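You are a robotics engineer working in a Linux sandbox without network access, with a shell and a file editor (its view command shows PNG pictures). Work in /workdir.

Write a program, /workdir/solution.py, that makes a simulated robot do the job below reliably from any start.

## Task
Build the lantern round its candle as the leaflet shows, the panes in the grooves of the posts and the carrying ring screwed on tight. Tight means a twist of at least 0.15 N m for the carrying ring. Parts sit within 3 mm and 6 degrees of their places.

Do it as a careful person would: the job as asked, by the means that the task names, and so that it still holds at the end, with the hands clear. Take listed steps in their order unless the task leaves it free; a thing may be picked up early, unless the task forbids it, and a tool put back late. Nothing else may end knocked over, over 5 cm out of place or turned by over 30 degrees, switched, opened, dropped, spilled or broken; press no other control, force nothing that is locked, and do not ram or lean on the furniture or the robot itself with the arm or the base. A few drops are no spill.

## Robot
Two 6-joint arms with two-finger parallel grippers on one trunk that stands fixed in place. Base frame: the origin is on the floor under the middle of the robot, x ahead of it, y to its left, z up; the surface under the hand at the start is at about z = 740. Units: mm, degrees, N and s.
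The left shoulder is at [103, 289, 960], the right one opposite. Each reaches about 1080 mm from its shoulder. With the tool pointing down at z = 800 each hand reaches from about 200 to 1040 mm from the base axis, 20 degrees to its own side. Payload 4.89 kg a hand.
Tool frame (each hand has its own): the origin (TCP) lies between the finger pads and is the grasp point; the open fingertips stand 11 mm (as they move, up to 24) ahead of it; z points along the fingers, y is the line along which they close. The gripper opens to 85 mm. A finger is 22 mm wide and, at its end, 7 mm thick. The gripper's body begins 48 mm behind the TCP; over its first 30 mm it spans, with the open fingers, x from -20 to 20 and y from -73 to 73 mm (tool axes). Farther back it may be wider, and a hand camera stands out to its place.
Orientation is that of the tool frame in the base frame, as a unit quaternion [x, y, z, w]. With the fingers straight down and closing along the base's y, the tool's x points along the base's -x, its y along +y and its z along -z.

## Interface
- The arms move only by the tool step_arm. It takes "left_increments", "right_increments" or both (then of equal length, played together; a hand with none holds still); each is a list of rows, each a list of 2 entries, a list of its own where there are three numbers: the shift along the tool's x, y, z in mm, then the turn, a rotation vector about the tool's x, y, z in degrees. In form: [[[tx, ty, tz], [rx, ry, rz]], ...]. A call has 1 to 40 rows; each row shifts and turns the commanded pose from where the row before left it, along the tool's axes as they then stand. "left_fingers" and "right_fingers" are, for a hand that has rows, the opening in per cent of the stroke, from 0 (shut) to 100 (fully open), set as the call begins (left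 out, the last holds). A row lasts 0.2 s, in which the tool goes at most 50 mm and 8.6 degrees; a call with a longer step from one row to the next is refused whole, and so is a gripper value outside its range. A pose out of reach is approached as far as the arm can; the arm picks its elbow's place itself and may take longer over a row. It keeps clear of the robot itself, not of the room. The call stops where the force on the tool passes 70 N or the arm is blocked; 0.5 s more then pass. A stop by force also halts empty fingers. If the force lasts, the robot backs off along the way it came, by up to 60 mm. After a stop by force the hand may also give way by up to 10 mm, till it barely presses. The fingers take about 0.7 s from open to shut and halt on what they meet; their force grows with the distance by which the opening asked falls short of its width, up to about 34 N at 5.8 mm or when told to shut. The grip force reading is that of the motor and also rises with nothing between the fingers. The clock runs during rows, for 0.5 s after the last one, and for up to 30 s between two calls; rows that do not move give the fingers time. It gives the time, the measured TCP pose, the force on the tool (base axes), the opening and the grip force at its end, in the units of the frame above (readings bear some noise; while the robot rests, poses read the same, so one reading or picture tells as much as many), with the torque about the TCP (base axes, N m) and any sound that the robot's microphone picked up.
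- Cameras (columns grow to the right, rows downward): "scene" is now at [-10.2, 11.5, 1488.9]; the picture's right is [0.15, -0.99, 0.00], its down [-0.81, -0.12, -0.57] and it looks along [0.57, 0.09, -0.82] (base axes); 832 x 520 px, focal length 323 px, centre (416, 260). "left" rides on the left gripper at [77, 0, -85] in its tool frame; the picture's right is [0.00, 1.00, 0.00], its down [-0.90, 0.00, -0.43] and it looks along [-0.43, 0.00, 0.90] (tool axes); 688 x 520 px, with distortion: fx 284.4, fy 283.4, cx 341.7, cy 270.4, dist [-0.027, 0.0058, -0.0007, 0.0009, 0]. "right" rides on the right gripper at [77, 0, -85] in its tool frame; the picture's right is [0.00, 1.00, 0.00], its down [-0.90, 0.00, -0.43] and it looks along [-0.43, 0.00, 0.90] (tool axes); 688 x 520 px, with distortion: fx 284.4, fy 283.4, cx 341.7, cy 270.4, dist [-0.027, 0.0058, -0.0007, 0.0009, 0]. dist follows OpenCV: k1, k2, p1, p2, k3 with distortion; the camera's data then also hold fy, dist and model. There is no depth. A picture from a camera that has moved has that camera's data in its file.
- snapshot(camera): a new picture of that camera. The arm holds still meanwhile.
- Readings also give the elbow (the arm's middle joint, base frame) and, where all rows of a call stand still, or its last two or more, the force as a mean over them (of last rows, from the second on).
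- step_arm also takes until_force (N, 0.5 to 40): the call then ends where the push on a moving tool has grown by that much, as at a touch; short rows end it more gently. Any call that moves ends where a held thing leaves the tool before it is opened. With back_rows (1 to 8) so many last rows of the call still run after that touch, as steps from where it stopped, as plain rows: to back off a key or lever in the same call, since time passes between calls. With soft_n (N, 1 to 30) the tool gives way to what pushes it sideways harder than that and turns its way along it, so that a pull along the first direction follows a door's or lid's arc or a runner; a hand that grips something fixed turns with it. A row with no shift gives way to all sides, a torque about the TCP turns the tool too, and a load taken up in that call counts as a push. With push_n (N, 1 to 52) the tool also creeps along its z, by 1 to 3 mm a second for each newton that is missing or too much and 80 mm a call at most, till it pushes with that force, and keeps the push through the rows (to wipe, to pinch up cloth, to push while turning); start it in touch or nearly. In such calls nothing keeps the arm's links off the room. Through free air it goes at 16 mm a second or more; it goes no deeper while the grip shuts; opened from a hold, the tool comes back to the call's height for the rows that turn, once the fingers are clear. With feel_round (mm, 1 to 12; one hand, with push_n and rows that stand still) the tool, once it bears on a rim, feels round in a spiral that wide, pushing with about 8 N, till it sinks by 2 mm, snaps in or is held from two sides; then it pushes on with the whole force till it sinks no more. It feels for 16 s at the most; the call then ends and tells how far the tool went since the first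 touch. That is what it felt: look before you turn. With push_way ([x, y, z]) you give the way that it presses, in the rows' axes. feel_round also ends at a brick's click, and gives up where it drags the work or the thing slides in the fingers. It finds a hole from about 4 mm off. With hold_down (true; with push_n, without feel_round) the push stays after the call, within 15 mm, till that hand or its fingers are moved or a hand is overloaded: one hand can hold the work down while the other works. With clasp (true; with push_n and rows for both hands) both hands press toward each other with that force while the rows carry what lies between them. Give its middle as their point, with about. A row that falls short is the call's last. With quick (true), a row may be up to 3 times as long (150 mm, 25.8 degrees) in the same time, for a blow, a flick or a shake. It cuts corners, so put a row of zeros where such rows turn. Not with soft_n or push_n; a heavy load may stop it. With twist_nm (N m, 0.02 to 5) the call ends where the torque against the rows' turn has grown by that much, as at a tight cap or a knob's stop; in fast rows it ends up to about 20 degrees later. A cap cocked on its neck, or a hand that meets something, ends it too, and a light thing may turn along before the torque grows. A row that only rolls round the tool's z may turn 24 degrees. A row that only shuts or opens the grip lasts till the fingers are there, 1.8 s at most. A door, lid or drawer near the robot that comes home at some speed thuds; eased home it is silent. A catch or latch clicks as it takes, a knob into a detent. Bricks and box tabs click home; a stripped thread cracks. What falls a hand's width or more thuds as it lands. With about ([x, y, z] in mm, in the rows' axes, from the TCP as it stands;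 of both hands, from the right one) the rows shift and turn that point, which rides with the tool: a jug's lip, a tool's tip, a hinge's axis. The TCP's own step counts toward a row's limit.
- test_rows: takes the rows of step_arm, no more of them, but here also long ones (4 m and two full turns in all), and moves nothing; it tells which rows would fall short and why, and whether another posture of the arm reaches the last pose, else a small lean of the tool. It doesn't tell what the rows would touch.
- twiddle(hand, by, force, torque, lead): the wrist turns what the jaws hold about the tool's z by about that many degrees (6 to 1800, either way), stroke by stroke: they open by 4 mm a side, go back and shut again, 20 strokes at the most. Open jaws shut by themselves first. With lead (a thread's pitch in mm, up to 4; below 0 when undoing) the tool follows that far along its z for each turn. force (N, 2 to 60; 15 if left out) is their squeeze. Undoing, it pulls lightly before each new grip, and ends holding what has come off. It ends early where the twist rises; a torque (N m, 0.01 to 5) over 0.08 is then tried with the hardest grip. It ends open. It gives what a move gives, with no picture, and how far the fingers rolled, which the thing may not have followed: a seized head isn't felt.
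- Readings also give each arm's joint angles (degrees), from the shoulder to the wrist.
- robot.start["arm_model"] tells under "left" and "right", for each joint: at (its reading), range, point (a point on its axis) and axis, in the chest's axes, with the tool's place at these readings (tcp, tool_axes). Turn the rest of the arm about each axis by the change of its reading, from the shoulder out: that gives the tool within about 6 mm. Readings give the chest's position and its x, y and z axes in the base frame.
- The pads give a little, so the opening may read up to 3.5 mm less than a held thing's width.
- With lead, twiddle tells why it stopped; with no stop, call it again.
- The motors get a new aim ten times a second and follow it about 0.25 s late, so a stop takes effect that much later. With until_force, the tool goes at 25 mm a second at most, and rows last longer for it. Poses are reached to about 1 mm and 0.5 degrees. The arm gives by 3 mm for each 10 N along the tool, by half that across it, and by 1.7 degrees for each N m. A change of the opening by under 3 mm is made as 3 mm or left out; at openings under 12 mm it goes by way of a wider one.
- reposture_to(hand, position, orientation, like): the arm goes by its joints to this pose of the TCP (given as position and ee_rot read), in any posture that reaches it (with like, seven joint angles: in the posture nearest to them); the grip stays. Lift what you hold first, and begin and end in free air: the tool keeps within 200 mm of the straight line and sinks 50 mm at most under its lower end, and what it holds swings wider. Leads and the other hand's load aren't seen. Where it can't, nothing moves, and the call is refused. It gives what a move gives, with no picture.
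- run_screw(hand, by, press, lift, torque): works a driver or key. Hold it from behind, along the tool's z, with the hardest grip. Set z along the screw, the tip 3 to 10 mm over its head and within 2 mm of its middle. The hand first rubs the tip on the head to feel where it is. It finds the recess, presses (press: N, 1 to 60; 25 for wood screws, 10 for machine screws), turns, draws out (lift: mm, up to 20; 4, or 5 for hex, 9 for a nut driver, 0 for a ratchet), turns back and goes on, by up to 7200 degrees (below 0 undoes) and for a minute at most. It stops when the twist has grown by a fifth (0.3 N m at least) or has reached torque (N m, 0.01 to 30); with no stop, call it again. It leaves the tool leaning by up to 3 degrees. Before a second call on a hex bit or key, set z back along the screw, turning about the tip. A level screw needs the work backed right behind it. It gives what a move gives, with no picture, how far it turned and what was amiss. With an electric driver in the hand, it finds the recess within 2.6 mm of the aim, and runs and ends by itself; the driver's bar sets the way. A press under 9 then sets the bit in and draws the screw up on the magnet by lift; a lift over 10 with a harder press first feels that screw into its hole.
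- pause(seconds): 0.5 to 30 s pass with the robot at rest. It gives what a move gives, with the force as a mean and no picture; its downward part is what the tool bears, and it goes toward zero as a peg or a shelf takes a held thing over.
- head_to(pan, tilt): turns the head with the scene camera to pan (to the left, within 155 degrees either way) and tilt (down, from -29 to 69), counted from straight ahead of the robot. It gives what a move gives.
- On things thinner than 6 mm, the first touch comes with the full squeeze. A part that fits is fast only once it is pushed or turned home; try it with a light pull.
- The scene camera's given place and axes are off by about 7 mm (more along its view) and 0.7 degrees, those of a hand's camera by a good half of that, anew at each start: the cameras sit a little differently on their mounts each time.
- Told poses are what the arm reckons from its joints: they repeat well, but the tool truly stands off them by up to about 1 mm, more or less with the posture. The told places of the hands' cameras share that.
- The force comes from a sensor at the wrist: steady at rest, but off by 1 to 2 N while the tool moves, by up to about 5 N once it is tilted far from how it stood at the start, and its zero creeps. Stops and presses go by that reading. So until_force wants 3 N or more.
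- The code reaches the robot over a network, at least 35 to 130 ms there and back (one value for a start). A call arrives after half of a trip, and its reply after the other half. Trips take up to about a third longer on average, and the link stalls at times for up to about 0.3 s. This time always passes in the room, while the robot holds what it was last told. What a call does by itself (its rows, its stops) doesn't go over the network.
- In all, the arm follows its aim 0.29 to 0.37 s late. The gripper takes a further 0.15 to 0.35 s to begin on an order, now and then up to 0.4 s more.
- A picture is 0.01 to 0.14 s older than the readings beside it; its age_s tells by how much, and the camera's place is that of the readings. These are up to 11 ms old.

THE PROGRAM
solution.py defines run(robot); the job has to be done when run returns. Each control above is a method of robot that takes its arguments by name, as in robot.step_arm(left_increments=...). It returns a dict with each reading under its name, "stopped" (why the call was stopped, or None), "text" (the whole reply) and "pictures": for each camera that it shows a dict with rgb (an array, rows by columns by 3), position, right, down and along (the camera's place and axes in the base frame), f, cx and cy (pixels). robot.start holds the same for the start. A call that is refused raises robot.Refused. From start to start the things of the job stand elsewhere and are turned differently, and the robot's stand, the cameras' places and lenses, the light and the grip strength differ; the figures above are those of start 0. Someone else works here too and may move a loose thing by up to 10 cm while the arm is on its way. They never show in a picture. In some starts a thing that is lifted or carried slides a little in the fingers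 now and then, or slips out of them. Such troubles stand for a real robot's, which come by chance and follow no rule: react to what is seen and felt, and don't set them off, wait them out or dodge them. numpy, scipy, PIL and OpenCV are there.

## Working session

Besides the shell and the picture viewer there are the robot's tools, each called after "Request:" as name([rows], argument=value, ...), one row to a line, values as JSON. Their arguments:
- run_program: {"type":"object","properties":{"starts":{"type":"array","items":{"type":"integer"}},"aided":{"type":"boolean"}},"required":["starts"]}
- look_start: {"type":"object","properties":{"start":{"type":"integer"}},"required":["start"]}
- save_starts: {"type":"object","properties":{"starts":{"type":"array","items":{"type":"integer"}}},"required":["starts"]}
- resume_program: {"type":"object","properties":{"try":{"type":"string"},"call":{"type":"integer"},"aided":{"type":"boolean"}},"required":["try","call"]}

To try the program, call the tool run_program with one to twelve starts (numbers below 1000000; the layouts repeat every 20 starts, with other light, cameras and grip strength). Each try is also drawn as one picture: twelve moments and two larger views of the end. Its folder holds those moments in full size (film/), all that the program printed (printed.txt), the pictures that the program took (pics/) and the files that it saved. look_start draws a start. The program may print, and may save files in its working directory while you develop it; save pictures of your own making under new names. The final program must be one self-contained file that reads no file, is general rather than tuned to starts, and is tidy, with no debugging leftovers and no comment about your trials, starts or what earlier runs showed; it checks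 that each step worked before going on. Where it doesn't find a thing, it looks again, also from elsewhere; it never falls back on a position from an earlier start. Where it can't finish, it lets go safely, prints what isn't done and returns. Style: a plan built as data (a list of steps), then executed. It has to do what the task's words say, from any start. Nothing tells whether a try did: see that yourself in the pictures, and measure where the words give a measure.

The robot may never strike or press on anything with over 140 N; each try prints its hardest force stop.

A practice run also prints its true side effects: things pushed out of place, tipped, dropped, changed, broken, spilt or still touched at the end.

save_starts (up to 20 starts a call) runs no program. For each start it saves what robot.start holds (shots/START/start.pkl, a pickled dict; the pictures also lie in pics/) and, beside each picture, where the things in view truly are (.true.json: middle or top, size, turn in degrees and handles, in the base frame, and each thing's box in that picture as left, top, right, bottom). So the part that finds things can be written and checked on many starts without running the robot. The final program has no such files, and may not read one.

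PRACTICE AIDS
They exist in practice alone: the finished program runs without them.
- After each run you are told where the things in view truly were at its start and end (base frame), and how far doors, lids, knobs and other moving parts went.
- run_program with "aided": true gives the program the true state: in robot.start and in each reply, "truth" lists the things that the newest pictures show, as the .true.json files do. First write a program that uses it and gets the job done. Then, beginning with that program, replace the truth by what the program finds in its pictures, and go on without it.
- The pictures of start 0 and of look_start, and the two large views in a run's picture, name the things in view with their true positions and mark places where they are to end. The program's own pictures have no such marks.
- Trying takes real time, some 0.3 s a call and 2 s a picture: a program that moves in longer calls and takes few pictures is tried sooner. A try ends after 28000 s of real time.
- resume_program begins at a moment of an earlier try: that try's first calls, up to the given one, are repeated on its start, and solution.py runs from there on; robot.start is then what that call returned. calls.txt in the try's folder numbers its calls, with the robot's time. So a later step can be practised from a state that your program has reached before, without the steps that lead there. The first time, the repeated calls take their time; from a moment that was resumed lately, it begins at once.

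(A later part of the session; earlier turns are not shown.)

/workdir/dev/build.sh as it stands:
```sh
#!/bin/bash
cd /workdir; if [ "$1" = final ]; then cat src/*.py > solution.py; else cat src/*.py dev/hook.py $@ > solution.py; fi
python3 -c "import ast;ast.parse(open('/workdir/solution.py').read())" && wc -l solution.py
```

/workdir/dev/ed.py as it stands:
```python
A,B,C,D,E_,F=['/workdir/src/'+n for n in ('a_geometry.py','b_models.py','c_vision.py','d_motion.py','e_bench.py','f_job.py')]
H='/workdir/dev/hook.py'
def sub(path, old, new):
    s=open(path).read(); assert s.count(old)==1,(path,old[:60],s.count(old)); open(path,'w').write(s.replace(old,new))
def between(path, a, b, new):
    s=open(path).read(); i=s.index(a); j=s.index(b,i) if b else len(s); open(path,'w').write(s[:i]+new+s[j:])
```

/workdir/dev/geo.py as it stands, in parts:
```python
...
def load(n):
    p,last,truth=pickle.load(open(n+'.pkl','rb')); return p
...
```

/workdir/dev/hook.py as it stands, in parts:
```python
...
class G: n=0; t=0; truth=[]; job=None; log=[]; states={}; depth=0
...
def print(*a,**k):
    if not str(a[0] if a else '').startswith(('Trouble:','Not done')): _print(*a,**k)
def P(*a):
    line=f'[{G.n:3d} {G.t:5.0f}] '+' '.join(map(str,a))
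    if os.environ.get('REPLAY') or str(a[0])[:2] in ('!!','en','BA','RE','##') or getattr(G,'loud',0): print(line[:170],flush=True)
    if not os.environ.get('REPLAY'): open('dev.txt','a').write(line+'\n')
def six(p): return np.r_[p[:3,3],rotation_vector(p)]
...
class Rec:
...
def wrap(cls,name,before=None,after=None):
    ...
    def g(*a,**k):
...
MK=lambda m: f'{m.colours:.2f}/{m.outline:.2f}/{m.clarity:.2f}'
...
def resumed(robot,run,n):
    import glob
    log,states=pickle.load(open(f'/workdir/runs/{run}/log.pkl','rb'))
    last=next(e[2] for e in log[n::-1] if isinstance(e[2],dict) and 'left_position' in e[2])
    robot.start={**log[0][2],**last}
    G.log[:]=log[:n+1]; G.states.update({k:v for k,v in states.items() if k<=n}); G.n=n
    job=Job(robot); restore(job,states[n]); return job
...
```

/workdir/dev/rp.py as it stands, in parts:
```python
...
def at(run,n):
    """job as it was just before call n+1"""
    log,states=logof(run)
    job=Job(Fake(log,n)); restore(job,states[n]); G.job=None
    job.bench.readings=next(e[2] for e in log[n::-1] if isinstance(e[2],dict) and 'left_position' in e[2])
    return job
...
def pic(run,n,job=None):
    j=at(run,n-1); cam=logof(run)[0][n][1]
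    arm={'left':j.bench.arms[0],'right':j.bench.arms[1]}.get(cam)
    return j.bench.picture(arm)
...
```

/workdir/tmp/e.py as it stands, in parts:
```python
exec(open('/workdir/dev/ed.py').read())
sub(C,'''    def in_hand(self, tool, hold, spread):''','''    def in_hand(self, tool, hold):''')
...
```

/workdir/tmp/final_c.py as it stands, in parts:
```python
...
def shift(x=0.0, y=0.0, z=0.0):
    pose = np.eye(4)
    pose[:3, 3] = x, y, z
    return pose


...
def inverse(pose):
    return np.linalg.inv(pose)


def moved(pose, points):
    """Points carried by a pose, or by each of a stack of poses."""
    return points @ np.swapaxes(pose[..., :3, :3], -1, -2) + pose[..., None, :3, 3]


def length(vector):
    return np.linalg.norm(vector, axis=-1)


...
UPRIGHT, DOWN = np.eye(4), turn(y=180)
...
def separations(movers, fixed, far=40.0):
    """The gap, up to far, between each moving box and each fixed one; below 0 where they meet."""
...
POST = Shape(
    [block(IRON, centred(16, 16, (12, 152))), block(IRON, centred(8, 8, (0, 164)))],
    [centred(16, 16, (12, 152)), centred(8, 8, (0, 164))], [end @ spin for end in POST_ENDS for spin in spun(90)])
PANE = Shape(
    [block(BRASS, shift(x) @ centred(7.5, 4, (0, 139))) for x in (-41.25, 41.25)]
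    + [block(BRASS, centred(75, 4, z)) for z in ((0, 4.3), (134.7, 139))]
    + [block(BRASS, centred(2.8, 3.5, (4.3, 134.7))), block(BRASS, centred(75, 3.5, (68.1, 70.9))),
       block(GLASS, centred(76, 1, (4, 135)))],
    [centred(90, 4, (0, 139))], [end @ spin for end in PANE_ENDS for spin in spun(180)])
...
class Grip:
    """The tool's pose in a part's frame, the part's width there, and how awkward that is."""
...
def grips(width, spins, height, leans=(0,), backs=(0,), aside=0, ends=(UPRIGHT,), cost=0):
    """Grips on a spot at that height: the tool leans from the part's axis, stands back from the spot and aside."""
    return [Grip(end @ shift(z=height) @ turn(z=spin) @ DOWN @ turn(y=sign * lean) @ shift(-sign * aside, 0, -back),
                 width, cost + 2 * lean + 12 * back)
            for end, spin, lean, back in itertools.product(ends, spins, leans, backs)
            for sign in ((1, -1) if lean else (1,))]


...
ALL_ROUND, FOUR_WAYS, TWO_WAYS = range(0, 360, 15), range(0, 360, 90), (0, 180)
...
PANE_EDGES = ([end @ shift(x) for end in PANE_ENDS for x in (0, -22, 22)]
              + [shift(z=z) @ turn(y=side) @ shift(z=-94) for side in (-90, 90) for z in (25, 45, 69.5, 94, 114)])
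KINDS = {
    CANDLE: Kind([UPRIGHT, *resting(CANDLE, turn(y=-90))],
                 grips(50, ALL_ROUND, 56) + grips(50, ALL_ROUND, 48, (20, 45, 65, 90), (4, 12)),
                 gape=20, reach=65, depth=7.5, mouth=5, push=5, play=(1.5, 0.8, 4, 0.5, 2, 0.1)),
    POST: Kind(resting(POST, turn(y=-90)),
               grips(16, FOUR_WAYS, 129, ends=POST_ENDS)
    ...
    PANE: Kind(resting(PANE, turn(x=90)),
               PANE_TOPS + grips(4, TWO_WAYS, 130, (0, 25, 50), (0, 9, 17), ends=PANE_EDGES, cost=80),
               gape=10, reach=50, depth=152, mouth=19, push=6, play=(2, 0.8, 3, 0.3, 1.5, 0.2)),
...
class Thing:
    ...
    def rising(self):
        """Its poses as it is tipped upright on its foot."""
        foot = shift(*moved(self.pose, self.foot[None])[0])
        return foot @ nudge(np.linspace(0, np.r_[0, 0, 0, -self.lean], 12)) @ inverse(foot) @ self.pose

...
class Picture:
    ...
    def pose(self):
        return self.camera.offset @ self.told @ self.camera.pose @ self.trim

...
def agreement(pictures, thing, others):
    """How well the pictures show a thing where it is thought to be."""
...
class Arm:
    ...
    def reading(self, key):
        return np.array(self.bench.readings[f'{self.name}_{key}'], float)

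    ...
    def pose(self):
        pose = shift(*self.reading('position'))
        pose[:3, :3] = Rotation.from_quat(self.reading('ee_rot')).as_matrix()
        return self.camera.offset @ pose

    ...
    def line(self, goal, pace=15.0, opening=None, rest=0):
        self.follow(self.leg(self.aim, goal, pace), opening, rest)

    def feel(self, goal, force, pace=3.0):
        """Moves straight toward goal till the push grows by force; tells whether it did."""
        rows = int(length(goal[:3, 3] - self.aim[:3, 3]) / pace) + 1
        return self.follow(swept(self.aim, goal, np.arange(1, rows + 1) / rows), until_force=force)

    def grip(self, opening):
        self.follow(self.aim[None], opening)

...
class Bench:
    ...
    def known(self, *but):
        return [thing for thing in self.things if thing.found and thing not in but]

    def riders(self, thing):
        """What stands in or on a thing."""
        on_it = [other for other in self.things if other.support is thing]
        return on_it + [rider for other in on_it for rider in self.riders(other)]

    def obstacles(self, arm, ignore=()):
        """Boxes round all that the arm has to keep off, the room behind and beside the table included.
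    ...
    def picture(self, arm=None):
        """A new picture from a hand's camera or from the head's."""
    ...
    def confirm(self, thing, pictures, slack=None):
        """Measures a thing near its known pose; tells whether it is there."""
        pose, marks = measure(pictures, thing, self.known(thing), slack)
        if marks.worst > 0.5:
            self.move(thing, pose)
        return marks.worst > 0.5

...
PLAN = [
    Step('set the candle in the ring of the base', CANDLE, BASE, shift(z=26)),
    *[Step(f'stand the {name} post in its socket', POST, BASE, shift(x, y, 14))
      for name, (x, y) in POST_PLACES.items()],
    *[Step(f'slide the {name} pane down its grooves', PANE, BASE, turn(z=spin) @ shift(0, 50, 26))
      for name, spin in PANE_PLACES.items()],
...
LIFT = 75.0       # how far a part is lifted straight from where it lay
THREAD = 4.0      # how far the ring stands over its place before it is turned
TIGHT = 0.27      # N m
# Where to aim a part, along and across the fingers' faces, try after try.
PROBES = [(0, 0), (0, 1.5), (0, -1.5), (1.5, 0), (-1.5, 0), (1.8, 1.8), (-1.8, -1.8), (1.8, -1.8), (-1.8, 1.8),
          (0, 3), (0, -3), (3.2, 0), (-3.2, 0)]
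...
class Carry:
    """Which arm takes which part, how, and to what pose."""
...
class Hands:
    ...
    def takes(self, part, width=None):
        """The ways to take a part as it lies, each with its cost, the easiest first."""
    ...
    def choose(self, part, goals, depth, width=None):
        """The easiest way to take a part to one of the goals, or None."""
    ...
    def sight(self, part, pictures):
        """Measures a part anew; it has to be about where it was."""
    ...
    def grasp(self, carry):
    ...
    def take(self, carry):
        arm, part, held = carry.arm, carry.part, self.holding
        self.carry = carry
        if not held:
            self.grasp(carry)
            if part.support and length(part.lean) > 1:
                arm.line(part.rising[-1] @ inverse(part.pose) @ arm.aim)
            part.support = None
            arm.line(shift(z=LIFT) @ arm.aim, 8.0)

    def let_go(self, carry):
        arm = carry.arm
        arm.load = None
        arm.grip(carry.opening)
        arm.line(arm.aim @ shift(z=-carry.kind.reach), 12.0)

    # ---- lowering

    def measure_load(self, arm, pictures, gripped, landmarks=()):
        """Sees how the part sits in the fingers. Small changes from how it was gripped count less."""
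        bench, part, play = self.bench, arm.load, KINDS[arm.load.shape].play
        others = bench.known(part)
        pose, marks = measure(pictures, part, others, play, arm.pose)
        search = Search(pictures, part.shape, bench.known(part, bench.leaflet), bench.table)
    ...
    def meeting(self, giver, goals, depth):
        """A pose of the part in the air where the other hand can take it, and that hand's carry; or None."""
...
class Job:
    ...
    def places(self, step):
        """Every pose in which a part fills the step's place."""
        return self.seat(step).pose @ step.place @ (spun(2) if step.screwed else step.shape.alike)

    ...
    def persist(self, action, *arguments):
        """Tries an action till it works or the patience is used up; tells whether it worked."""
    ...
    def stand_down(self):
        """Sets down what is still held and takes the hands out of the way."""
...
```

```bash
cd /workdir; sed -n 80,100p runs/056_start167/dev.txt | cut -c1-190; cat > tmp/t1.py <<'F'
exec(open('/workdir/dev/rp.py').read())
for run,n in (('056_start167',189),('056_start168',167),('056_start164',407),('056_start169',248)):
    job=at(run,n); b=job.bench
    part=next(t for t in b.things if t.shape is PANE and not t.support)
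    h=b.holders[PANE]
    print(run,'pane in holder frame',six(inverse(h.pose)@part.pose),'others',[ (inverse(h.pose)@t.pose)[:3,3].round() for t in b.riders(h)])
    print(' corners',moved(inverse(h.pose)@part.pose,np.array([[-45,0,0],[45,0,0],[-45,0,139],[45,0,139]])).round().tolist())
    G2=grips(4,TWO_WAYS,130,(0,25,50,65),(0,9,17,22),ends=PANE_EDGES,cost=80)
    for gape in (10,7):
        KINDS[PANE].gape=gape
        out=[]
        for arm in b.arms:
            tools=part.pose@np.array([g.pose for g in G2])
            ok=tools[:,2,2]<0.3
            gaps=np.where(ok,Carry(arm,part,Grip(UPRIGHT,4,0)).gaps(tools,LIFT),-99)
            for k in np.argsort(-gaps)[:3]:
                t=tools[k]
                msgs=[]
                for p in (t,t@shift(z=-50),shift(z=37)@t,shift(z=75)@t):
                    body=arm.body(p[None],4+gape)[0]; obs=b.obstacles(arm,[part,arm.other]); g=separations(body,obs); i,j=np.unravel_index(g.argmin(),g.shape); msgs.append(f'{g.min():.1f} b{i} o{j}')
                print('  gape',gape,arm.name,f'{gaps[k]:.1f} cost {G2[k].cost} at',G2[k].pose[:3,3].round(),'z',t[:3,2].round(2),msgs)
    KINDS[PANE].gape=10
F
python3 tmp/t1.py
```

```text
[162   383] held 4.0 F 34.2 [0.1 0.  0.6 0.  0.  0. ]
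[164   388] ## DROP pane at 0.00 [670.  205.2 893.7]
[165   391] !! do: Trouble dropped
[166   393] == slide the right pane down its grooves
[166   393] hunt pane from [670.  205.2 893.7]
[173   403]  cand pane 3p tumbled=False 
[173   403]  cand pane 3p tumbled=False 
[173   403]  cand pane 3p tumbled=True 0.78/0.74/0.56 [731. 242. 823.] 0.34 | 0.73/0.62/0.48 [721. 246. 843.] 0.86
[177   438] ## hunted pane 0.85/0.82/0.55 [725.5 243.2 827.9] z.z=0.33 in None true [683.0, 254.0, 818.0] tilt 5 d=[ 42.5 -10.8   9.9]
[177   438] ## hand over pane
[177   438] take left pane cost 80 tool tilt 20
[179   460]  cand pane 1p tumbled=False 0.74/0.39/0.25 [656. 311. 828.] 0.33 | 0.65/0.41/0.26 [707. 295. 828.] 0.33
[179   460] locate pane False 1p [725.5 243.2 827.9] z.z=0.33 true [683.0, 254.0, 818.0] tilt 5 d=[ 42.5 -10.8   9.9]
[179   460] !! sight: Trouble the pane is not where it was seen
[179   460] == slide the right pane down its grooves
[179   460] hunt pane from [725.5 243.2 827.9]
[185   469]  cand pane 3p tumbled=False 
[185   469]  cand pane 3p tumbled=False 
[185   469]  cand pane 3p tumbled=True 0.60/0.71/0.45 [666. 231. 827.] 0.95 | 0.60/0.62/0.43 [688. 222. 828.] 0.93
[189   505] ## hunted pane 0.88/0.85/0.59 [675.7 226.4 825.2] z.z=0.95 in None true [675.0, 227.0, 825.0] tilt 19 d=[ 0.7 -0.6  0.2]
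[189   505] ## hand over pane
056_start167 pane in holder frame [ -1.1 -66.8  18.7 -18.7   0.1   0.1] others [array([ -1., -22.,   8.]), array([-0., 22.,  8.]), array([-0., 66.,  8.])]
 corners [[-46.0, -67.0, 19.0], [44.0, -67.0, 19.0], [-46.0, -22.0, 150.0], [44.0, -22.0, 150.0]]
  gape 10 left 2.5 cost 444 at [-50.   0.  62.] z [ 0.5 -0.4 -0.7] ['3.7 b7 o38', '13.9 b6 o38', '3.7 b8 o38', '12.8 b7 o38']
  gape 10 left 1.0 cost 444 at [-50.   0.  42.] z [ 0.5 -0.4 -0.7] ['3.1 b8 o38', '16.4 b6 o38', '2.0 b8 o38', '1.6 b8 o38']
  gape 10 left -0.3 cost 474 at [ 45.   0. 134.] z [-0.5 -0.1 -0.9] ['-3.4 b6 o38', '20.6 b6 o38', '8.6 b6 o38', '40.0 b0 o0']
  gape 10 right 2.5 cost 444 at [-50.   0.  62.] z [ 0.5 -0.4 -0.7] ['3.7 b7 o38', '13.9 b6 o38', '3.7 b8 o38', '12.8 b7 o38']
  gape 10 right 2.5 cost 444 at [-50.  -0.  62.] z [ 0.5 -0.4 -0.7] ['3.7 b10 o38', '13.9 b9 o38', '3.7 b11 o38', '12.8 b10 o38']
  gape 10 right 1.0 cost 444 at [-50.   0.  42.] z [ 0.5 -0.4 -0.7] ['3.1 b8 o38', '16.4 b6 o38', '2.0 b8 o38', '1.6 b8 o38']
  gape 7 left 2.5 cost 444 at [-50.   0.  62.] z [ 0.5 -0.4 -0.7] ['4.2 b8 o38', '13.9 b6 o38', '3.0 b8 o38', '14.3 b7 o38']
  gape 7 left 1.0 cost 444 at [-50.   0.  42.] z [ 0.5 -0.4 -0.7] ['2.4 b8 o38', '17.8 b6 o38', '1.4 b8 o38', '1.4 b8 o38']
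  gape 7 left -0.3 cost 444 at [50.  0. 86.] z [-0.7 -0.1 -0.7] ['-0.3 b7 o38', '13.1 b6 o38', '2.7 b7 o38', '22.2 b6 o38']
  gape 7 right 2.5 cost 444 at [-50.   0.  62.] z [ 0.5 -0.4 -0.7] ['4.2 b8 o38', '13.9 b6 o38', '3.0 b8 o38', '14.3 b7 o38']
  gape 7 right 2.5 cost 444 at [-50.  -0.  62.] z [ 0.5 -0.4 -0.7] ['4.2 b11 o38', '13.9 b9 o38', '3.0 b11 o38', '14.3 b10 o38']
  gape 7 right 1.0 cost 444 at [-50.   0.  42.] z [ 0.5 -0.4 -0.7] ['2.4 b8 o38', '17.8 b6 o38', '1.4 b8 o38', '1.4 b8 o38']
056_start168 pane in holder frame [ -2.5 -67.9  18.8 -18.5   0.4   0.6] others [array([ -1., -23.,   8.]), array([ 0., 22.,  8.]), array([ 0., 66.,  8.])]
 corners [[-48.0, -68.0, 19.0], [42.0, -68.0, 18.0], [-47.0, -24.0, 151.0], [43.0, -23.0, 150.0]]
  gape 10 left 0.6 cost 444 at [50.  0. 62.] z [-0.4 -0.6 -0.7] ['2.9 b11 o38', '12.0 b9 o38', '1.7 b11 o38', '13.3 b10 o38']
  gape 10 left 0.6 cost 444 at [50.  0. 62.] z [-0.4 -0.6 -0.7] ['2.9 b8 o38', '12.0 b6 o38', '1.7 b8 o38', '13.3 b7 o38']
  gape 10 left -0.5 cost 384 at [-47.  -0.  83.] z [ 0.7  0.2 -0.7] ['-0.5 b10 o38', '-2.1 b14 o37', '2.7 b10 o38', '21.1 b10 o38']
  gape 10 right -0.3 cost 444 at [-39.   0. 144.] z [ 0.7  0.3 -0.6] ['-2.4 b9 o38', '25.1 b14 o37', '18.5 b9 o38', '40.0 b0 o0']
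  gape 10 right -1.1 cost 444 at [-50.  -0. 111.] z [ 0.7  0.2 -0.7] ['-1.1 b10 o38', '14.5 b9 o38', '9.5 b9 o38', '22.5 b9 o38']
  gape 10 right -1.3 cost 384 at [-47.  -0. 107.] z [ 0.7  0.2 -0.7] ['-4.3 b10 o38', '11.4 b9 o38', '9.5 b9 o38', '21.7 b9 o38']
  gape 7 left 0.6 cost 444 at [50.  0. 62.] z [-0.4 -0.6 -0.7] ['2.3 b11 o38', '13.1 b9 o38', '1.0 b11 o38', '14.0 b11 o38']
  gape 7 left 0.6 cost 444 at [50.  0. 62.] z [-0.4 -0.6 -0.7] ['2.3 b8 o38', '13.1 b6 o38', '1.0 b8 o38', '14.0 b8 o38']
  gape 7 left -0.4 cost 384 at [47.  0. 83.] z [-0.4 -0.6 -0.7] ['-0.4 b7 o38', '8.9 b6 o38', '2.8 b7 o38', '18.8 b7 o38']
  gape 7 right -0.3 cost 444 at [-39.   0. 144.] z [ 0.7  0.3 -0.6] ['-0.9 b9 o38', '25.1 b14 o37', '18.8 b9 o38', '40.0 b0 o0']
  gape 7 right -0.7 cost 444 at [-50.  -0. 131.] z [ 0.7  0.2 -0.7] ['-0.7 b9 o38', '23.6 b9 o38', '11.1 b9 o38', '40.0 b0 o0']
  gape 7 right -0.7 cost 474 at [-45.   0. 134.] z [ 0.5  0.  -0.9] ['-0.7 b6 o38', '21.8 b6 o38', '11.2 b6 o38', '40.0 b0 o0']
056_start164 pane in holder frame [  -0.4 -168.9   -0.2  -72.     0.    -0.1] others [array([ 0., 22.,  8.]), array([ 0., 66.,  8.])]
 corners [[-45.0, -169.0, -0.0], [45.0, -169.0, -0.0], [-45.0, -37.0, 43.0], [45.0, -37.0, 43.0]]
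  gape 10 left -12.1 cost 444 at [ 39.  -0. 144.] z [-0.9 -0.4 -0.2] ['-14.3 b11 o7', '4.7 b11 o0', '7.0 b11 o39', '7.0 b11 o39']
  gape 10 left -12.1 cost 444 at [ 39.   0. 144.] z [-0.9 -0.4 -0.2] ['-14.3 b8 o7', '4.7 b8 o0', '-6.9 b15 o40', '-1.3 b15 o40']
  gape 10 left -12.7 cost 444 at [ 50.   0. 131.] z [-0.8 -0.6 -0.2] ['-14.0 b11 o7', '5.7 b11 o0', '14.9 b14 o40', '14.9 b14 o40']
  gape 10 right -99.0 cost 80 at [  0.   0. 130.] z [-0.2 -0.9 -0.3] ['-41.7 b13 o40', '-27.3 b12 o40', '-41.7 b13 o40', '-38.8 b13 o40']
  gape 10 right -99.0 cost 188 at [ -0.   0. 139.] z [-0.2 -0.9 -0.3] ['-49.2 b13 o40', '-29.5 b8 o40', '-48.4 b13 o40', '-36.7 b13 o40']
  gape 10 right -99.0 cost 284 at [ -0.   0. 147.] z [-0.2 -0.9 -0.3] ['-41.6 b13 o40', '-21.9 b8 o40', '-40.4 b13 o40', '-28.7 b13 o40']
  gape 7 left -12.1 cost 444 at [ 39.  -0. 144.] z [-0.9 -0.4 -0.2] ['-13.6 b11 o7', '4.9 b11 o0', '7.2 b11 o39', '7.2 b11 o39']
  gape 7 left -12.1 cost 444 at [ 39.   0. 144.] z [-0.9 -0.4 -0.2] ['-13.6 b8 o7', '4.9 b8 o0', '-6.9 b15 o40', '-1.3 b15 o40']
  gape 7 left -12.7 cost 444 at [ 50.   0. 131.] z [-0.8 -0.6 -0.2] ['-14.2 b11 o7', '5.8 b11 o0', '14.9 b14 o40', '14.9 b14 o40']
  gape 7 right -99.0 cost 80 at [  0.   0. 130.] z [-0.2 -0.9 -0.3] ['-41.7 b13 o40', '-27.3 b12 o40', '-41.7 b13 o40', '-38.8 b13 o40']
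  gape 7 right -99.0 cost 188 at [ -0.   0. 139.] z [-0.2 -0.9 -0.3] ['-49.2 b13 o40', '-30.3 b8 o40', '-48.4 b13 o40', '-36.7 b13 o40']
  gape 7 right -99.0 cost 284 at [ -0.   0. 147.] z [-0.2 -0.9 -0.3] ['-41.6 b13 o40', '-22.7 b8 o40', '-40.4 b13 o40', '-28.7 b13 o40']
056_start169 pane in holder frame [ -12.  -175.5    2.1  -73.9   -0.4    0.4] others [array([ 0., 22.,  8.]), array([-0., 66.,  8.])]
 corners [[-57.0, -176.0, 2.0], [33.0, -175.0, 2.0], [-58.0, -42.0, 41.0], [32.0, -42.0, 41.0]]
  gape 10 left -18.2 cost 394 at [ 56.   0. 123.] z [-0.8 -0.6 -0.1] ['-19.2 b8 o0', '-13.3 b8 o0', '12.8 b8 o7', '17.0 b15 o40']
  gape 10 left -18.2 cost 394 at [ 56.   0. 123.] z [-0.8 -0.6 -0.1] ['-19.2 b11 o0', '-13.3 b11 o0', '12.8 b11 o7', '38.3 b11 o39']
  gape 10 left -18.4 cost 474 at [ 42.   0. 139.] z [-0.8 -0.6 -0.1] ['-22.5 b8 o7', '-8.9 b8 o0', '3.4 b15 o40', '6.3 b15 o40']
  gape 10 right -99.0 cost 80 at [  0.   0. 130.] z [ 0.2 -0.9 -0.3] ['-36.7 b13 o40', '-22.1 b12 o40', '-36.7 b13 o40', '-36.7 b13 o40']
  gape 10 right -99.0 cost 188 at [ -0.   0. 139.] z [ 0.2 -0.9 -0.3] ['-45.3 b13 o40', '-25.9 b8 o40', '-45.3 b13 o40', '-42.6 b13 o40']
  gape 10 right -99.0 cost 284 at [ -0.   0. 147.] z [ 0.2 -0.9 -0.3] ['-45.1 b13 o40', '-27.8 b8 o40', '-45.1 b13 o40', '-34.6 b13 o40']
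  gape 7 left -18.2 cost 394 at [ 56.   0. 123.] z [-0.8 -0.6 -0.1] ['-18.9 b8 o0', '-13.0 b8 o0', '14.0 b8 o7', '17.0 b15 o40']
  gape 7 left -18.2 cost 394 at [ 56.   0. 123.] z [-0.8 -0.6 -0.1] ['-18.9 b11 o0', '-13.0 b11 o0', '14.0 b11 o7', '38.5 b11 o39']
  gape 7 left -18.4 cost 474 at [ 42.   0. 139.] z [-0.8 -0.6 -0.1] ['-21.3 b8 o7', '-8.6 b8 o0', '3.4 b15 o40', '6.3 b15 o40']
  gape 7 right -99.0 cost 80 at [  0.   0. 130.] z [ 0.2 -0.9 -0.3] ['-36.7 b13 o40', '-22.1 b12 o40', '-36.7 b13 o40', '-36.7 b13 o40']
  gape 7 right -99.0 cost 188 at [ -0.   0. 139.] z [ 0.2 -0.9 -0.3] ['-45.3 b13 o40', '-25.4 b8 o40', '-45.3 b13 o40', '-42.6 b13 o40']
  gape 7 right -99.0 cost 284 at [ -0.   0. 147.] z [ 0.2 -0.9 -0.3] ['-45.1 b13 o40', '-28.5 b8 o40', '-45.1 b13 o40', '-34.6 b13 o40']
```

```bash
cd /workdir; cat > tmp/t2.py <<'F'
import pickle,glob,re,numpy as np
rows=[]
for d in sorted(glob.glob('runs/05[46]_*'))+sorted(glob.glob('runs/049_*')):
    try: log,st=pickle.load(open(d+'/log.pkl','rb'))
    except Exception as e: continue
    L=open(d+'/dev.txt').read().splitlines()
    for i,l in enumerate(L):
        m=re.match(r'\[\s*(\d+)\s+\d+\] take (\w+) (post|pane) cost 0',l)
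        if not m: continue
        h=next((x for x in L[i+1:i+8] if '] held' in x),None)
        if not h: continue
        n=int(h[1:4]); a=m[2]
        F=lambda k:log[k][2][a+'_wrist_force'][2] if isinstance(log[k][2],dict) and a+'_wrist_force' in log[k][2] else np.nan
        Z=lambda k:log[k][2][a+'_position'][2] if isinstance(log[k][2],dict) and a+'_position' in log[k][2] else np.nan
        k=next((k for k in range(n+1,min(n+4,len(log))) if Z(k)>Z(n)+60),None)
        j=next(j for j in range(n-2,0,-1) if np.isfinite(F(j)))
        if k and log[k][2][a+'_opening']>2: rows.append((d[5:],m[3],n,F(j),F(k),F(k)-F(j)))
for kind in ('post','pane'):
    r=[x for x in rows if x[1]==kind]; v=np.array([x[3:] for x in r])
    print(kind,len(r),'pct',np.percentile(v,[0,2,10,50,90,100],axis=0).round(1).T.tolist())
    print(sorted(r,key=lambda x:x[-1])[:5])
F
python3 tmp/t2.py
```

```text
post 94 pct [[-1.6, -1.2, -0.7, 0.0, 0.6, 1.5], [-3.6, -2.3, -2.0, -1.4, -0.9, -0.3], [-3.4, -2.5, -1.8, -1.3, -0.7, -0.1]]
[('056_start164', 'post', 183, -0.2, -3.6, -3.4), ('056_start166', 'post', 109, 0.5, -2.4, -2.9), ('056_start167', 'post', 66, 0.7, -1.7, -2.4), ('056_start163', 'post', 64, -0.1, -2.3, -2.1999999999999997), ('056_start161', 'post', 105, 0.3, -1.8, -2.1)]
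pane 77 pct [[-1.3, -1.1, -0.9, -0.2, 0.4, 1.0], [-2.6, -2.6, -2.1, -1.4, -1.0, -0.6], [-2.2, -2.1, -1.8, -1.2, -0.7, -0.3]]
[('056_start163', 'pane', 291, -0.4, -2.6, -2.2), ('056_start166', 'pane', 363, -0.3, -2.5, -2.2), ('054_start144', 'pane', 260, 0.0, -2.1, -2.1), ('054_start144', 'pane', 309, 0.3, -1.8, -2.1), ('054_start139', 'pane', 224, 1.0, -1.0, -2.0)]
```

```bash
cd /workdir; cat > tmp/e1.py <<'F'
exec(open('/workdir/dev/ed.py').read())
sub(F,'''            self.grasp(carry)
            if part.support and length(part.lean) > 1:
                arm.line(part.rising[-1] @ inverse(part.pose) @ arm.aim)
            part.support = None
            arm.line(shift(z=LIFT) @ arm.aim, 8.0)
''','''            self.grasp(carry)
            if part.support and length(part.lean) > 1:
                arm.line(part.rising[-1] @ inverse(part.pose) @ arm.aim)
            holder, part.support = part.support, None
            arm.line(shift(z=LIFT) @ arm.aim, 8.0)
            if holder in self.bench.holders.values():
                self.shed(arm, holder)

    def shed(self, arm, holder):
        """Makes sure that a holder has not come up with the lifted part. Setting it down again frees the part."""
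        bench, high, tries = self.bench, arm.aim, 0
        while tries < 3 and arm.reading('wrist_force')[2] < -HEAVY and not bench.confirm(holder, [bench.picture(arm)]):
            arm.line(shift(z=30 - LIFT) @ high, 8.0)
            arm.feel(shift(z=-LIFT) @ high, 6)
            arm.line(high, 4.0)
            tries += 1
        if tries:
            self.sight(holder, [bench.picture(arm)])
''')
sub(F,'''TIGHT = 0.27      # N m
''','''TIGHT = 0.27      # N m
HEAVY = 2.2       # N; more than a post or a pane usually pulls on the wrist
''')
sub(B,'(0, 25, 50), (0, 9, 17), ends=PANE_EDGES','(0, 25, 50), (0, 9, 17, 22), ends=PANE_EDGES')
F
python3 tmp/e1.py; cat >> dev/hook.py <<'F'
wrap(Hands,'shed',before=lambda h,a,t: f'lifted Fz {a.reading("wrist_force")[2]:.1f}')
F
cat > tmp/t3.py <<'F'
exec(open('/workdir/dev/rp.py').read())
for run,n in (('056_start167',189),('056_start168',167)):
    job=at(run,n); b=job.bench; h=job.hands
    part=next(t for t in b.things if t.shape is PANE and not t.support)
    step=next(s for s in PLAN if s not in job.placed); goals=job.places(step)
    t0=time.time(); ways=h.takes(part); print(run,len(ways),[(round(c),w.arm.name,w.grip.cost) for c,w in ways],time.time()-t0)
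    c=h.choose(part,goals,152); print(' choose',c and c.grip)
    for _,g in ways[:12]:
        m=h.meeting(g,goals,152); print(' meeting',m is not None, time.time()-t0)
F
python3 tmp/t3.py
```

```text
056_start167 5 [(714, 'left', 444), (789, 'right', 444), (803, 'right', 444), (926, 'left', 444), (1000, 'right', 444)] 0.1663963794708252
 choose None
 meeting True 0.7182857990264893
 meeting True 1.106100082397461
 meeting True 1.3721966743469238
 meeting True 1.8562707901000977
 meeting True 2.375612497329712
056_start168 2 [(949, 'left', 444), (986, 'left', 444)] 0.22158336639404297
 choose None
 meeting True 0.7244865894317627
 meeting True 1.045424461364746
```

```bash
cd /workdir; cat > tmp/res.py <<'F'
def dev_run(robot):
    def off(e):
        run,n=e.split(':'); return min(abs(float(l.split()[1])-robot.start['time_s']) for l in open(f'/workdir/runs/{run}/calls.txt') if l.split()[0]==n)
    run,n=min('056_start164:183 056_start167:189 056_start168:167'.split(),key=off).split(':'); P('## resume',run,n)
    job=resumed(robot,run,int(n)); G.loud=1
    if run.endswith('164'):
        job.persist(job.hands.shed,job.hands.carry.arm,job.bench.holders[POST])
    for step in [s for s in PLAN if s not in job.placed][:1 if run.endswith('164') else 2]:
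        if not job.persist(job.do,step): break
    job.stand_down()
F
dev/build.sh tmp/res.py
```

```text
2265 solution.py
```

Request:
resume_program(try="056_start164", call=183, aided=true)

```text
start 164: the program ran to its end; ended at 495 s after 17 calls; force stops 0; side effects: none; picture: runs/058_start164/film.png
truly, at the start (base frame, mm): battery candle middle [432.0, -359.0, 784.0], turned -48.0 degrees; corner post middle [403.0, 303.0, 838.0], turned -76.0 degrees; corner post middle [415.0, 256.0, 838.0], turned -76.0 degrees; corner post middle [427.0, 210.0, 838.0], turned -76.0 degrees; corner post middle [439.0, 163.0, 838.0], turned -76.0 degrees; framed pane middle [605.0, 395.0, 818.0], turned -14.0 degrees; framed pane middle [595.0, 358.0, 818.0], turned -14.0 degrees; framed pane middle [583.0, 309.0, 818.0], turned -14.0 degrees; framed pane middle [574.0, 272.0, 818.0], turned -14.0 degrees; lantern roof middle [609.0, -184.0, 778.0], turned 170.0 degrees; vent hood middle [443.0, -232.0, 745.0], turned 56.0 degrees; carrying ring middle [368.0, -39.0, 748.0], turned 39.0 degrees; leaflet middle [833.0, -190.0, 873.0], turned -94.0 degrees; pane holder middle [589.0, 333.0, 752.0], turned -104.0 degrees; post holder middle [421.0, 233.0, 754.0], turned -76.0 degrees; lantern base middle [540.0, 50.0, 757.0], turned -90.0 degrees
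truly, at the end (base frame, mm): battery candle middle [539.0, 49.0, 811.0], turned -40.0 degrees; corner post middle [490.0, 99.0, 836.0], turned -90.0 degrees; corner post middle [590.0, 99.0, 836.0], turned 0.0 degrees; corner post middle [490.0, 0.0, 836.0], turned 0.0 degrees; corner post middle [590.0, -1.0, 836.0], turned 0.0 degrees; framed pane middle [605.0, 395.0, 818.0], turned -14.0 degrees; framed pane middle [595.0, 358.0, 818.0], turned -14.0 degrees; framed pane middle [583.0, 309.0, 818.0], turned -14.0 degrees; framed pane middle [574.0, 272.0, 818.0], turned -14.0 degrees; lantern roof middle [609.0, -184.0, 778.0], turned 170.0 degrees; vent hood middle [443.0, -232.0, 745.0], turned 56.0 degrees; carrying ring middle [368.0, -39.0, 748.0], turned 39.0 degrees
[  0     0] ## resume 056_start164 183
[183     0] lifted Fz 0.3
[183     0] == stand the near left post in its socket
[188   468] in hand seen [ 0.6 -0.4 -1.1  0.   1.3 -0. ] used [ 0.1 -0.1 -1.1] ag 0.97/0.79/0.64 true [492.0, 129.0, 889.0] tilt 1 d=[-0.9  0.5  0.7]
[190   474] feel free z 902.3 left 0.3 F [-0.1  1.2 -0.8]
[193   479] feel free z 888.6 left 0.4 F [ 1.7  0.9 -0.3]
[194   480] feel touch z 883.3 left 34.9 F [0.  1.  0.1]
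[198   484] check True 0.99/0.68/0.46 free 1.00/0.68/0.47 true [490.0, 99.0, 836.0] tilt 0 d=[-0.1  0.3  0.7]
[200   495] end; placed 5 real 41 cpu 7
```

Request:
resume_program(try="056_start168", call=167, aided=true)

```text
start 168: the program ran to its end; ended at 587 s after 70 calls; force stops 0; side effects: none; picture: runs/059_start168/film.png
truly, at the start (base frame, mm): battery candle middle [481.0, -201.0, 784.0], turned -94.0 degrees; corner post middle [533.0, 380.0, 838.0], turned -97.0 degrees; corner post middle [528.0, 332.0, 838.0], turned -97.0 degrees; corner post middle [522.0, 284.0, 838.0], turned -97.0 degrees; corner post middle [517.0, 237.0, 838.0], turned -97.0 degrees; framed pane middle [678.0, 296.0, 818.0], turned 38.0 degrees; framed pane middle [701.0, 266.0, 818.0], turned 38.0 degrees; framed pane middle [732.0, 226.0, 818.0], turned 38.0 degrees; framed pane middle [755.0, 196.0, 818.0], turned 38.0 degrees; lantern roof middle [672.0, -209.0, 778.0], turned 28.0 degrees; vent hood middle [485.0, 38.0, 745.0], turned -136.0 degrees; carrying ring middle [522.0, -53.0, 748.0], turned -167.0 degrees; pane holder middle [716.0, 246.0, 752.0], turned -52.0 degrees; post holder middle [525.0, 308.0, 754.0], turned -97.0 degrees; lantern base middle [640.0, 50.0, 757.0], turned -90.0 degrees; leaflet middle [945.0, -199.0, 873.0], turned -100.0 degrees
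truly, at the end (base frame, mm): battery candle middle [640.0, 49.0, 811.0], turned -104.0 degrees; corner post middle [590.0, 99.0, 836.0], turned -90.0 degrees; corner post middle [690.0, 99.0, 836.0], turned 180.0 degrees; corner post middle [590.0, -1.0, 836.0], turned -180.0 degrees; corner post middle [690.0, 0.0, 836.0], turned -179.0 degrees; framed pane middle [678.0, 296.0, 818.0], turned 38.0 degrees; framed pane middle [701.0, 266.0, 818.0], turned 38.0 degrees; framed pane middle [689.0, 50.0, 836.0], turned 90.0 degrees; framed pane middle [639.0, -1.0, 836.0], turned 0.0 degrees; lantern roof middle [672.0, -209.0, 778.0], turned 28.0 degrees; vent hood middle [485.0, 38.0, 745.0], turned -136.0 degrees; carrying ring middle [522.0, -53.0, 748.0], turned -167.0 degrees; post holder middle [525.0, 308.0, 754.0], turned -97.0 degrees
   0] take left pane cost 444 tool tilt 44
[169   415] sight 0.99/0.95/0.41 [742.1 209.7 825.4] tilt 16.5 true [744.0, 209.0, 825.0] tilt 18 d=[-1.9  0.7  0.4]
[171   422] sight 0.97/0.78/0.49 [743.3 209.2 825.7] tilt 17.9 true [744.0, 209.0, 825.0] tilt 18 d=[-0.7  0.2  0.7]
[174   432] held 4.0 F 20.0 [-0.4  0.   1.3  0.  -0.3  0. ]
[179   445] in hand seen [ 0.   0.6  1.2  0.5 -0.1 -0.3] used [0.  0.2 0.4] ag 0.82/0.93/0.78 true [424.0, 160.0, 1090.0] tilt 120 d=[ 0.1 -0.2 -0.1]
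[179   445] take right pane cost 0 tool tilt 60
[181   450]  cand pane 1p tumbled=False 
[181   450] sight 0.58/0.97/0.62 [ 422.9  158.7 1090.2] tilt 120.2 true [424.0, 160.0, 1090.0] tilt 120 d=[-1.1 -1.3  0.2]
[181   450]  cand post holder 1p tumbled=False 0.92/0.67/0.61 [524. 307. 755.] 1.00 | 0.92/0.67/0.61 [524. 307. 755.] 1.00
[183   457]  cand pane 2p tumbled=False 
[183   457] sight 0.63/0.97/0.68 [ 423.5  159.5 1089.3] tilt 120.3 true [424.0, 160.0, 1090.0] tilt 120 d=[-0.5 -0.5 -0.7]
[187   470] held 4.0 F 19.8 [-0.   0.   1.3  0.  -0.1  0. ]
[194   491] in hand seen [-0.5 -0.9 -3.3  0.  -0.2 -0. ] used [-0.1 -0.2 -3.3] ag 0.79/1.00/0.90 true [641.0, -32.0, 1029.0] tilt 180 d=[-1.4 -0.   2.7]
[196   497] feel free z 1054.4 left 0.9 F [-0.3  0.   0.4]
[201   506] feel free z 1028.8 left 0.7 F [-0.6  1.   0.9]
[202   512] feel touch z 897.3 left 36.2 F [-0.6  0.2  0.7]
[206   516] check True 0.79/0.97/0.72 free 0.82/0.97/0.72 true [639.0, -1.0, 836.0] tilt 180 d=[ 0.6 -0.1  0.5]
[206   516] == slide the far pane down its grooves
[208   523] take left pane cost 0 tool tilt 5
[210   527] sight 0.89/0.89/0.54 [727.1 231.7 818.3] tilt 5.1 true [727.0, 233.0, 818.0] tilt 5 d=[ 0.1 -1.3  0.3]
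[212   530]  cand pane holder 2p tumbled=False 0.85/0.57/0.38 [717. 245. 815.] 1.00 | 0.62/0.34/0.20 [687. 284. 815.] 1.00
[212   530] sight 0.93/0.88/0.59 [726.3 231.4 818.3] tilt 5.4 true [727.0, 233.0, 818.0] tilt 5 d=[-0.7 -1.6  0.3]
[217   543] held 4.0 F 19.3 [ 0.1  0.   0.2  0.  -0.   0. ]
[219   548] lifted Fz -1.0
[222   552] in hand seen [-0.3  0.3 -1.   0.2  0.   0.1] used [-0.  0. -1.] ag 0.86/0.99/0.85 true [720.0, 51.0, 1030.0] tilt 0 d=[-0.2 -1.8  1.2]
[224   558] feel free z 1056.9 left 0.9 F [ 0.1  0.7 -0.3]
[229   566] feel free z 1029.7 left 1.6 F [ 0.4  1.1 -0.3]
[230   573] feel touch z 897.1 left 35.0 F [0.7 1.2 2. ]
[234   576] check True 0.90/0.99/0.77 free 0.90/0.99/0.77 true [689.0, 50.0, 836.0] tilt 0 d=[ 0.6 -1.1  0.5]
[237   587] end; placed 7 real 286 cpu 30
```

```bash
cd /workdir; python3 - <<'F'
s=open('tmp/res.py').read()
s=s.replace("""        job.persist(job.hands.shed""","""        arm=job.hands.carry.arm; job.hands.carry.part.support=None; arm.line(shift(z=LIFT)@arm.aim,8.0)
        job.persist(job.hands.shed""")
open('tmp/res.py','w').write(s)
F
dev/build.sh tmp/res.py
```

```text
2266 solution.py
```

Request:
resume_program(try="056_start164", call=183, aided=true)

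```text
start 164: the program ran to its end; ended at 508 s after 22 calls; force stops 0; side effects: none; picture: runs/060_start164/film.png
truly, at the start (base frame, mm): battery candle middle [432.0, -359.0, 784.0], turned -48.0 degrees; corner post middle [403.0, 303.0, 838.0], turned -76.0 degrees; corner post middle [415.0, 256.0, 838.0], turned -76.0 degrees; corner post middle [427.0, 210.0, 838.0], turned -76.0 degrees; corner post middle [439.0, 163.0, 838.0], turned -76.0 degrees; framed pane middle [605.0, 395.0, 818.0], turned -14.0 degrees; framed pane middle [595.0, 358.0, 818.0], turned -14.0 degrees; framed pane middle [583.0, 309.0, 818.0], turned -14.0 degrees; framed pane middle [574.0, 272.0, 818.0], turned -14.0 degrees; lantern roof middle [609.0, -184.0, 778.0], turned 170.0 degrees; vent hood middle [443.0, -232.0, 745.0], turned 56.0 degrees; carrying ring middle [368.0, -39.0, 748.0], turned 39.0 degrees; leaflet middle [833.0, -190.0, 873.0], turned -94.0 degrees; pane holder middle [589.0, 333.0, 752.0], turned -104.0 degrees; post holder middle [421.0, 233.0, 754.0], turned -76.0 degrees; lantern base middle [540.0, 50.0, 757.0], turned -90.0 degrees
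truly, at the end (base frame, mm): battery candle middle [539.0, 49.0, 811.0], turned -40.0 degrees; corner post middle [490.0, 99.0, 836.0], turned -90.0 degrees; corner post middle [590.0, 99.0, 836.0], turned 0.0 degrees; corner post middle [490.0, 0.0, 836.0], turned 0.0 degrees; corner post middle [590.0, -1.0, 836.0], turned 0.0 degrees; framed pane middle [605.0, 395.0, 818.0], turned -14.0 degrees; framed pane middle [595.0, 358.0, 818.0], turned -14.0 degrees; framed pane middle [583.0, 309.0, 818.0], turned -14.0 degrees; framed pane middle [574.0, 272.0, 818.0], turned -14.0 degrees; lantern roof middle [609.0, -184.0, 778.0], turned 170.0 degrees; vent hood middle [443.0, -232.0, 745.0], turned 56.0 degrees; carrying ring middle [368.0, -39.0, 748.0], turned 39.0 degrees
[  0     0] ## resume 056_start164 183
[184   459] lifted Fz -3.3
[185   459] confirm post holder NO 0.94/0.49/0.34 [421.4 232.2 754.7] true [411.0, 236.0, 811.0] tilt 14 d=[ 10.4  -3.8 -56.3]
[187   465] feel touch z 897.5 left 11.8 F [0.1 1.  0. ]
[189   470] locate post holder True 1p [411.2 236.6 754.7] z.z=1.00 true [410.0, 238.0, 754.0] tilt 0 d=[ 1.2 -1.4  0.7]
[189   470] sight 0.91/0.79/0.65 [411.2 236.6 754.7] tilt 0.0 true [410.0, 238.0, 754.0] tilt 0 d=[ 1.2 -1.4  0.7]
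[189   470] == stand the near left post in its socket
[194   482] in hand seen [ 0.6 -0.1 -1.1 -0.1  1.3 -0. ] used [ 0.1 -0.  -1.1] ag 0.98/0.80/0.66 true [492.0, 130.0, 889.0] tilt 1 d=[-1.8  0.1  0.5]
[196   487] feel free z 901.6 left 1.0 F [-0.1  0.9 -0.9]
[198   491] feel free z 887.5 left 0.9 F [ 0.3  1.  -0.8]
[199   493] feel touch z 883.4 left 35.0 F [-0.1  0.6  0. ]
[203   496] check True 0.99/0.69/0.46 free 1.00/0.70/0.48 true [490.0, 99.0, 836.0] tilt 0 d=[-0.1  0.3  0.7]
[205   508] end; placed 5 real 94 cpu 9
```

Request:
resume_program(try="056_start167", call=189, aided=true)

```text
start 167: the program ran to its end; ended at 673 s after 61 calls; force stops 0; side effects: none; picture: runs/061_start167/film.png
truly, at the start (base frame, mm): battery candle middle [522.0, -438.0, 784.0], turned 114.0 degrees; corner post middle [458.0, 314.0, 838.0], turned -100.0 degrees; corner post middle [449.0, 267.0, 838.0], turned -100.0 degrees; corner post middle [441.0, 220.0, 838.0], turned -100.0 degrees; corner post middle [432.0, 173.0, 838.0], turned -100.0 degrees; framed pane middle [707.0, 330.0, 818.0], turned -17.0 degrees; framed pane middle [696.0, 294.0, 818.0], turned -17.0 degrees; framed pane middle [681.0, 246.0, 818.0], turned -17.0 degrees; framed pane middle [670.0, 209.0, 818.0], turned -17.0 degrees; lantern roof middle [567.0, -234.0, 778.0], turned -160.0 degrees; vent hood middle [422.0, 58.0, 745.0], turned -59.0 degrees; carrying ring middle [424.0, -84.0, 748.0], turned -138.0 degrees; pane holder middle [688.0, 270.0, 752.0], turned -107.0 degrees; leaflet middle [872.0, -337.0, 873.0], turned -98.0 degrees; lantern base middle [590.0, 0.0, 757.0], turned -90.0 degrees; post holder middle [445.0, 244.0, 754.0], turned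 -100.0 degrees
truly, at the end (base frame, mm): battery candle middle [590.0, 0.0, 811.0], turned 126.0 degrees; corner post middle [540.0, 49.0, 836.0], turned -90.0 degrees; corner post middle [640.0, 50.0, 836.0], turned 180.0 degrees; corner post middle [540.0, -51.0, 836.0], turned -180.0 degrees; corner post middle [640.0, -50.0, 836.0], turned -180.0 degrees; framed pane middle [707.0, 330.0, 818.0], turned -17.0 degrees; framed pane middle [696.0, 294.0, 818.0], turned -17.0 degrees; framed pane middle [641.0, 0.0, 836.0], turned -90.0 degrees; framed pane middle [591.0, -50.0, 836.0], turned 180.0 degrees; lantern roof middle [567.0, -234.0, 778.0], turned -160.0 degrees; vent hood middle [422.0, 58.0, 745.0], turned -59.0 degrees; carrying ring middle [424.0, -84.0, 748.0], turned -138.0 degrees
672. 227. 825.] 0.95 | 0.66/0.46/0.35 [643. 236. 825.] 0.95
[191   509] sight 0.69/0.78/0.52 [675.8 226.5 825.1] tilt 18.8 true [675.0, 227.0, 825.0] tilt 19 d=[ 0.8 -0.5  0.1]
[193   518]  cand pane 2p tumbled=False 0.70/0.86/0.66 [676. 226. 825.] 0.95 | 0.70/0.85/0.66 [674. 227. 825.] 0.95
[193   518] sight 0.71/0.85/0.66 [676.  226.5 825.2] tilt 18.7 true [675.0, 227.0, 825.0] tilt 19 d=[ 1.  -0.5  0.2]
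[196   530] held 4.0 F 35.0 [-0.4  0.   1.1  0.  -0.1  0. ]
[201   542] in hand seen [ 1.8  0.8 -1.5  0.1  0.5 -0.1] used [ 1.2  0.5 -1. ] ag 0.91/0.91/0.74 true [407.0, 185.0, 1101.0] tilt 4 d=[ 0.1 -0.7  0.2]
[201   542] take right pane cost 0 tool tilt 4
[203   547] sight 0.80/0.93/0.64 [ 406.   183.5 1104.6] tilt 3.7 true [407.0, 185.0, 1101.0] tilt 4 d=[-1.  -1.5  3.6]
[203   547]  cand carrying ring 1p tumbled=False 0.96/0.55/0.41 [426. -85. 749.] -0.22
[205   552] locate pane True 2p [ 407.2  184.3 1099.1] z.z=1.00 true [407.0, 185.0, 1101.0] tilt 4 d=[ 0.2 -0.7 -1.9]
[205   552] sight 0.82/0.94/0.62 [ 407.2  184.3 1099.1] tilt 3.8 true [407.0, 185.0, 1101.0] tilt 4 d=[ 0.2 -0.7 -1.9]
[208   560] held 4.0 F 34.2 [ 0.1  0.   0.6  0.  -0.1  0. ]
[215   579] in hand seen [ 0.1 -0.  -3.9  0.  -0.   0.1] used [-0.   0.  -3.9] ag 0.68/0.98/0.78 true [590.0, -80.0, 1031.0] tilt 0 d=[0.2 0.1 2.7]
[217   587] feel free z 1054.2 left 0.9 F [-0.5 -0.9  1. ]
[219   593] feel free z 1027.8 left 1.5 F [-0.3 -0.9  0.8]
[220   600] feel touch z 895.6 left 36.1 F [ 0.1 -0.5  1. ]
[224   603] check True 0.78/0.99/0.77 free 0.78/0.99/0.78 true [591.0, -50.0, 836.0] tilt 0 d=[-0.2 -0.6  0.2]
[224   603] == slide the far pane down its grooves
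[226   617] take left pane cost 0 tool tilt 5
[228   621] sight 0.90/0.81/0.51 [684.3 253.6 818. ] tilt 4.8 true [683.0, 254.0, 818.0] tilt 5 d=[ 1.3 -0.4 -0. ]
[230   624] sight 0.92/0.87/0.60 [684.3 253.5 818. ] tilt 4.9 true [683.0, 254.0, 818.0] tilt 5 d=[ 1.3 -0.5  0. ]
[234   633] held 4.0 F 33.8 [ 0.1  0.   0.9  0.  -0.2  0. ]
[236   638] lifted Fz -1.6
[239   642] in hand seen [ 0.2  0.3 -1.2  0.4 -0.2 -0.2] used [ 0.   0.  -1.2] ag 0.87/0.96/0.88 true [671.0, 0.0, 1030.0] tilt 0 d=[ 0.5 -0.8  1. ]
[241   648] feel free z 1057.5 left 1.2 F [-0.1 -0.6 -0.2]
[243   654] feel free z 1031.2 left 1.8 F [-0.4 -0.3 -0.1]
[244   661] feel touch z 897.6 left 35.2 F [-0.2  0.7  1.2]
[248   664] check True 0.88/0.91/0.70 free 0.89/0.90/0.70 true [641.0, 0.0, 836.0] tilt 0 d=[-0.2 -0.6  0.2]
[250   673] end; placed 7 real 268 cpu 34
```

```bash
cd /workdir; cat > tmp/t4.py <<'F'
exec(open('/workdir/dev/rp.py').read())
run='060_start164'
for n,m in ((185,184),(189,190)):
    p=pic(run,n); b=at(run,m).bench; h=b.holders[POST]
    print(n,MK(agreement([p],h,b.known(h))))
for run in ('056_start160','056_start161','056_start163','056_start166','056_start167','056_start169'):
    L=open(f'/workdir/runs/{run}/dev.txt').read().splitlines(); out=[]
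    for i,l in enumerate(L):
        if 'post cost 0' in l and 'sight' in L[i+1]:
            n=int(L[i+1][1:4]); p=pic(run,n); b=at(run,n+3).bench; h=b.holders[POST]
            out.append(MK(agreement([p],h,b.known(h))))
    print(run,out)
F
python3 tmp/t4.py
```

```text
185 0.85/0.18/0.08
189 0.90/0.77/0.62
056_start160 ['0.95/1.00/0.92', '0.95/0.99/0.91', '0.93/1.00/0.92', '0.93/0.80/0.72']
056_start161 ['0.96/0.99/0.85', '0.96/0.99/0.91', '0.96/1.00/0.93', '0.93/1.00/0.87']
056_start163 ['0.94/1.00/0.93', '0.94/0.99/0.93', '0.92/0.99/0.90', '0.92/0.99/0.93', '0.95/0.99/0.89']
056_start166 ['0.94/1.00/0.91', '0.94/1.00/0.93', '0.94/1.00/0.92', '0.94/1.00/0.88']
056_start167 ['0.95/0.99/0.84', '0.96/1.00/0.87', '0.96/1.00/0.90', '0.95/0.99/0.82']
056_start169 ['0.95/0.99/0.83', '0.97/1.00/0.88', '0.97/0.99/0.91', '0.95/0.95/0.82']
```

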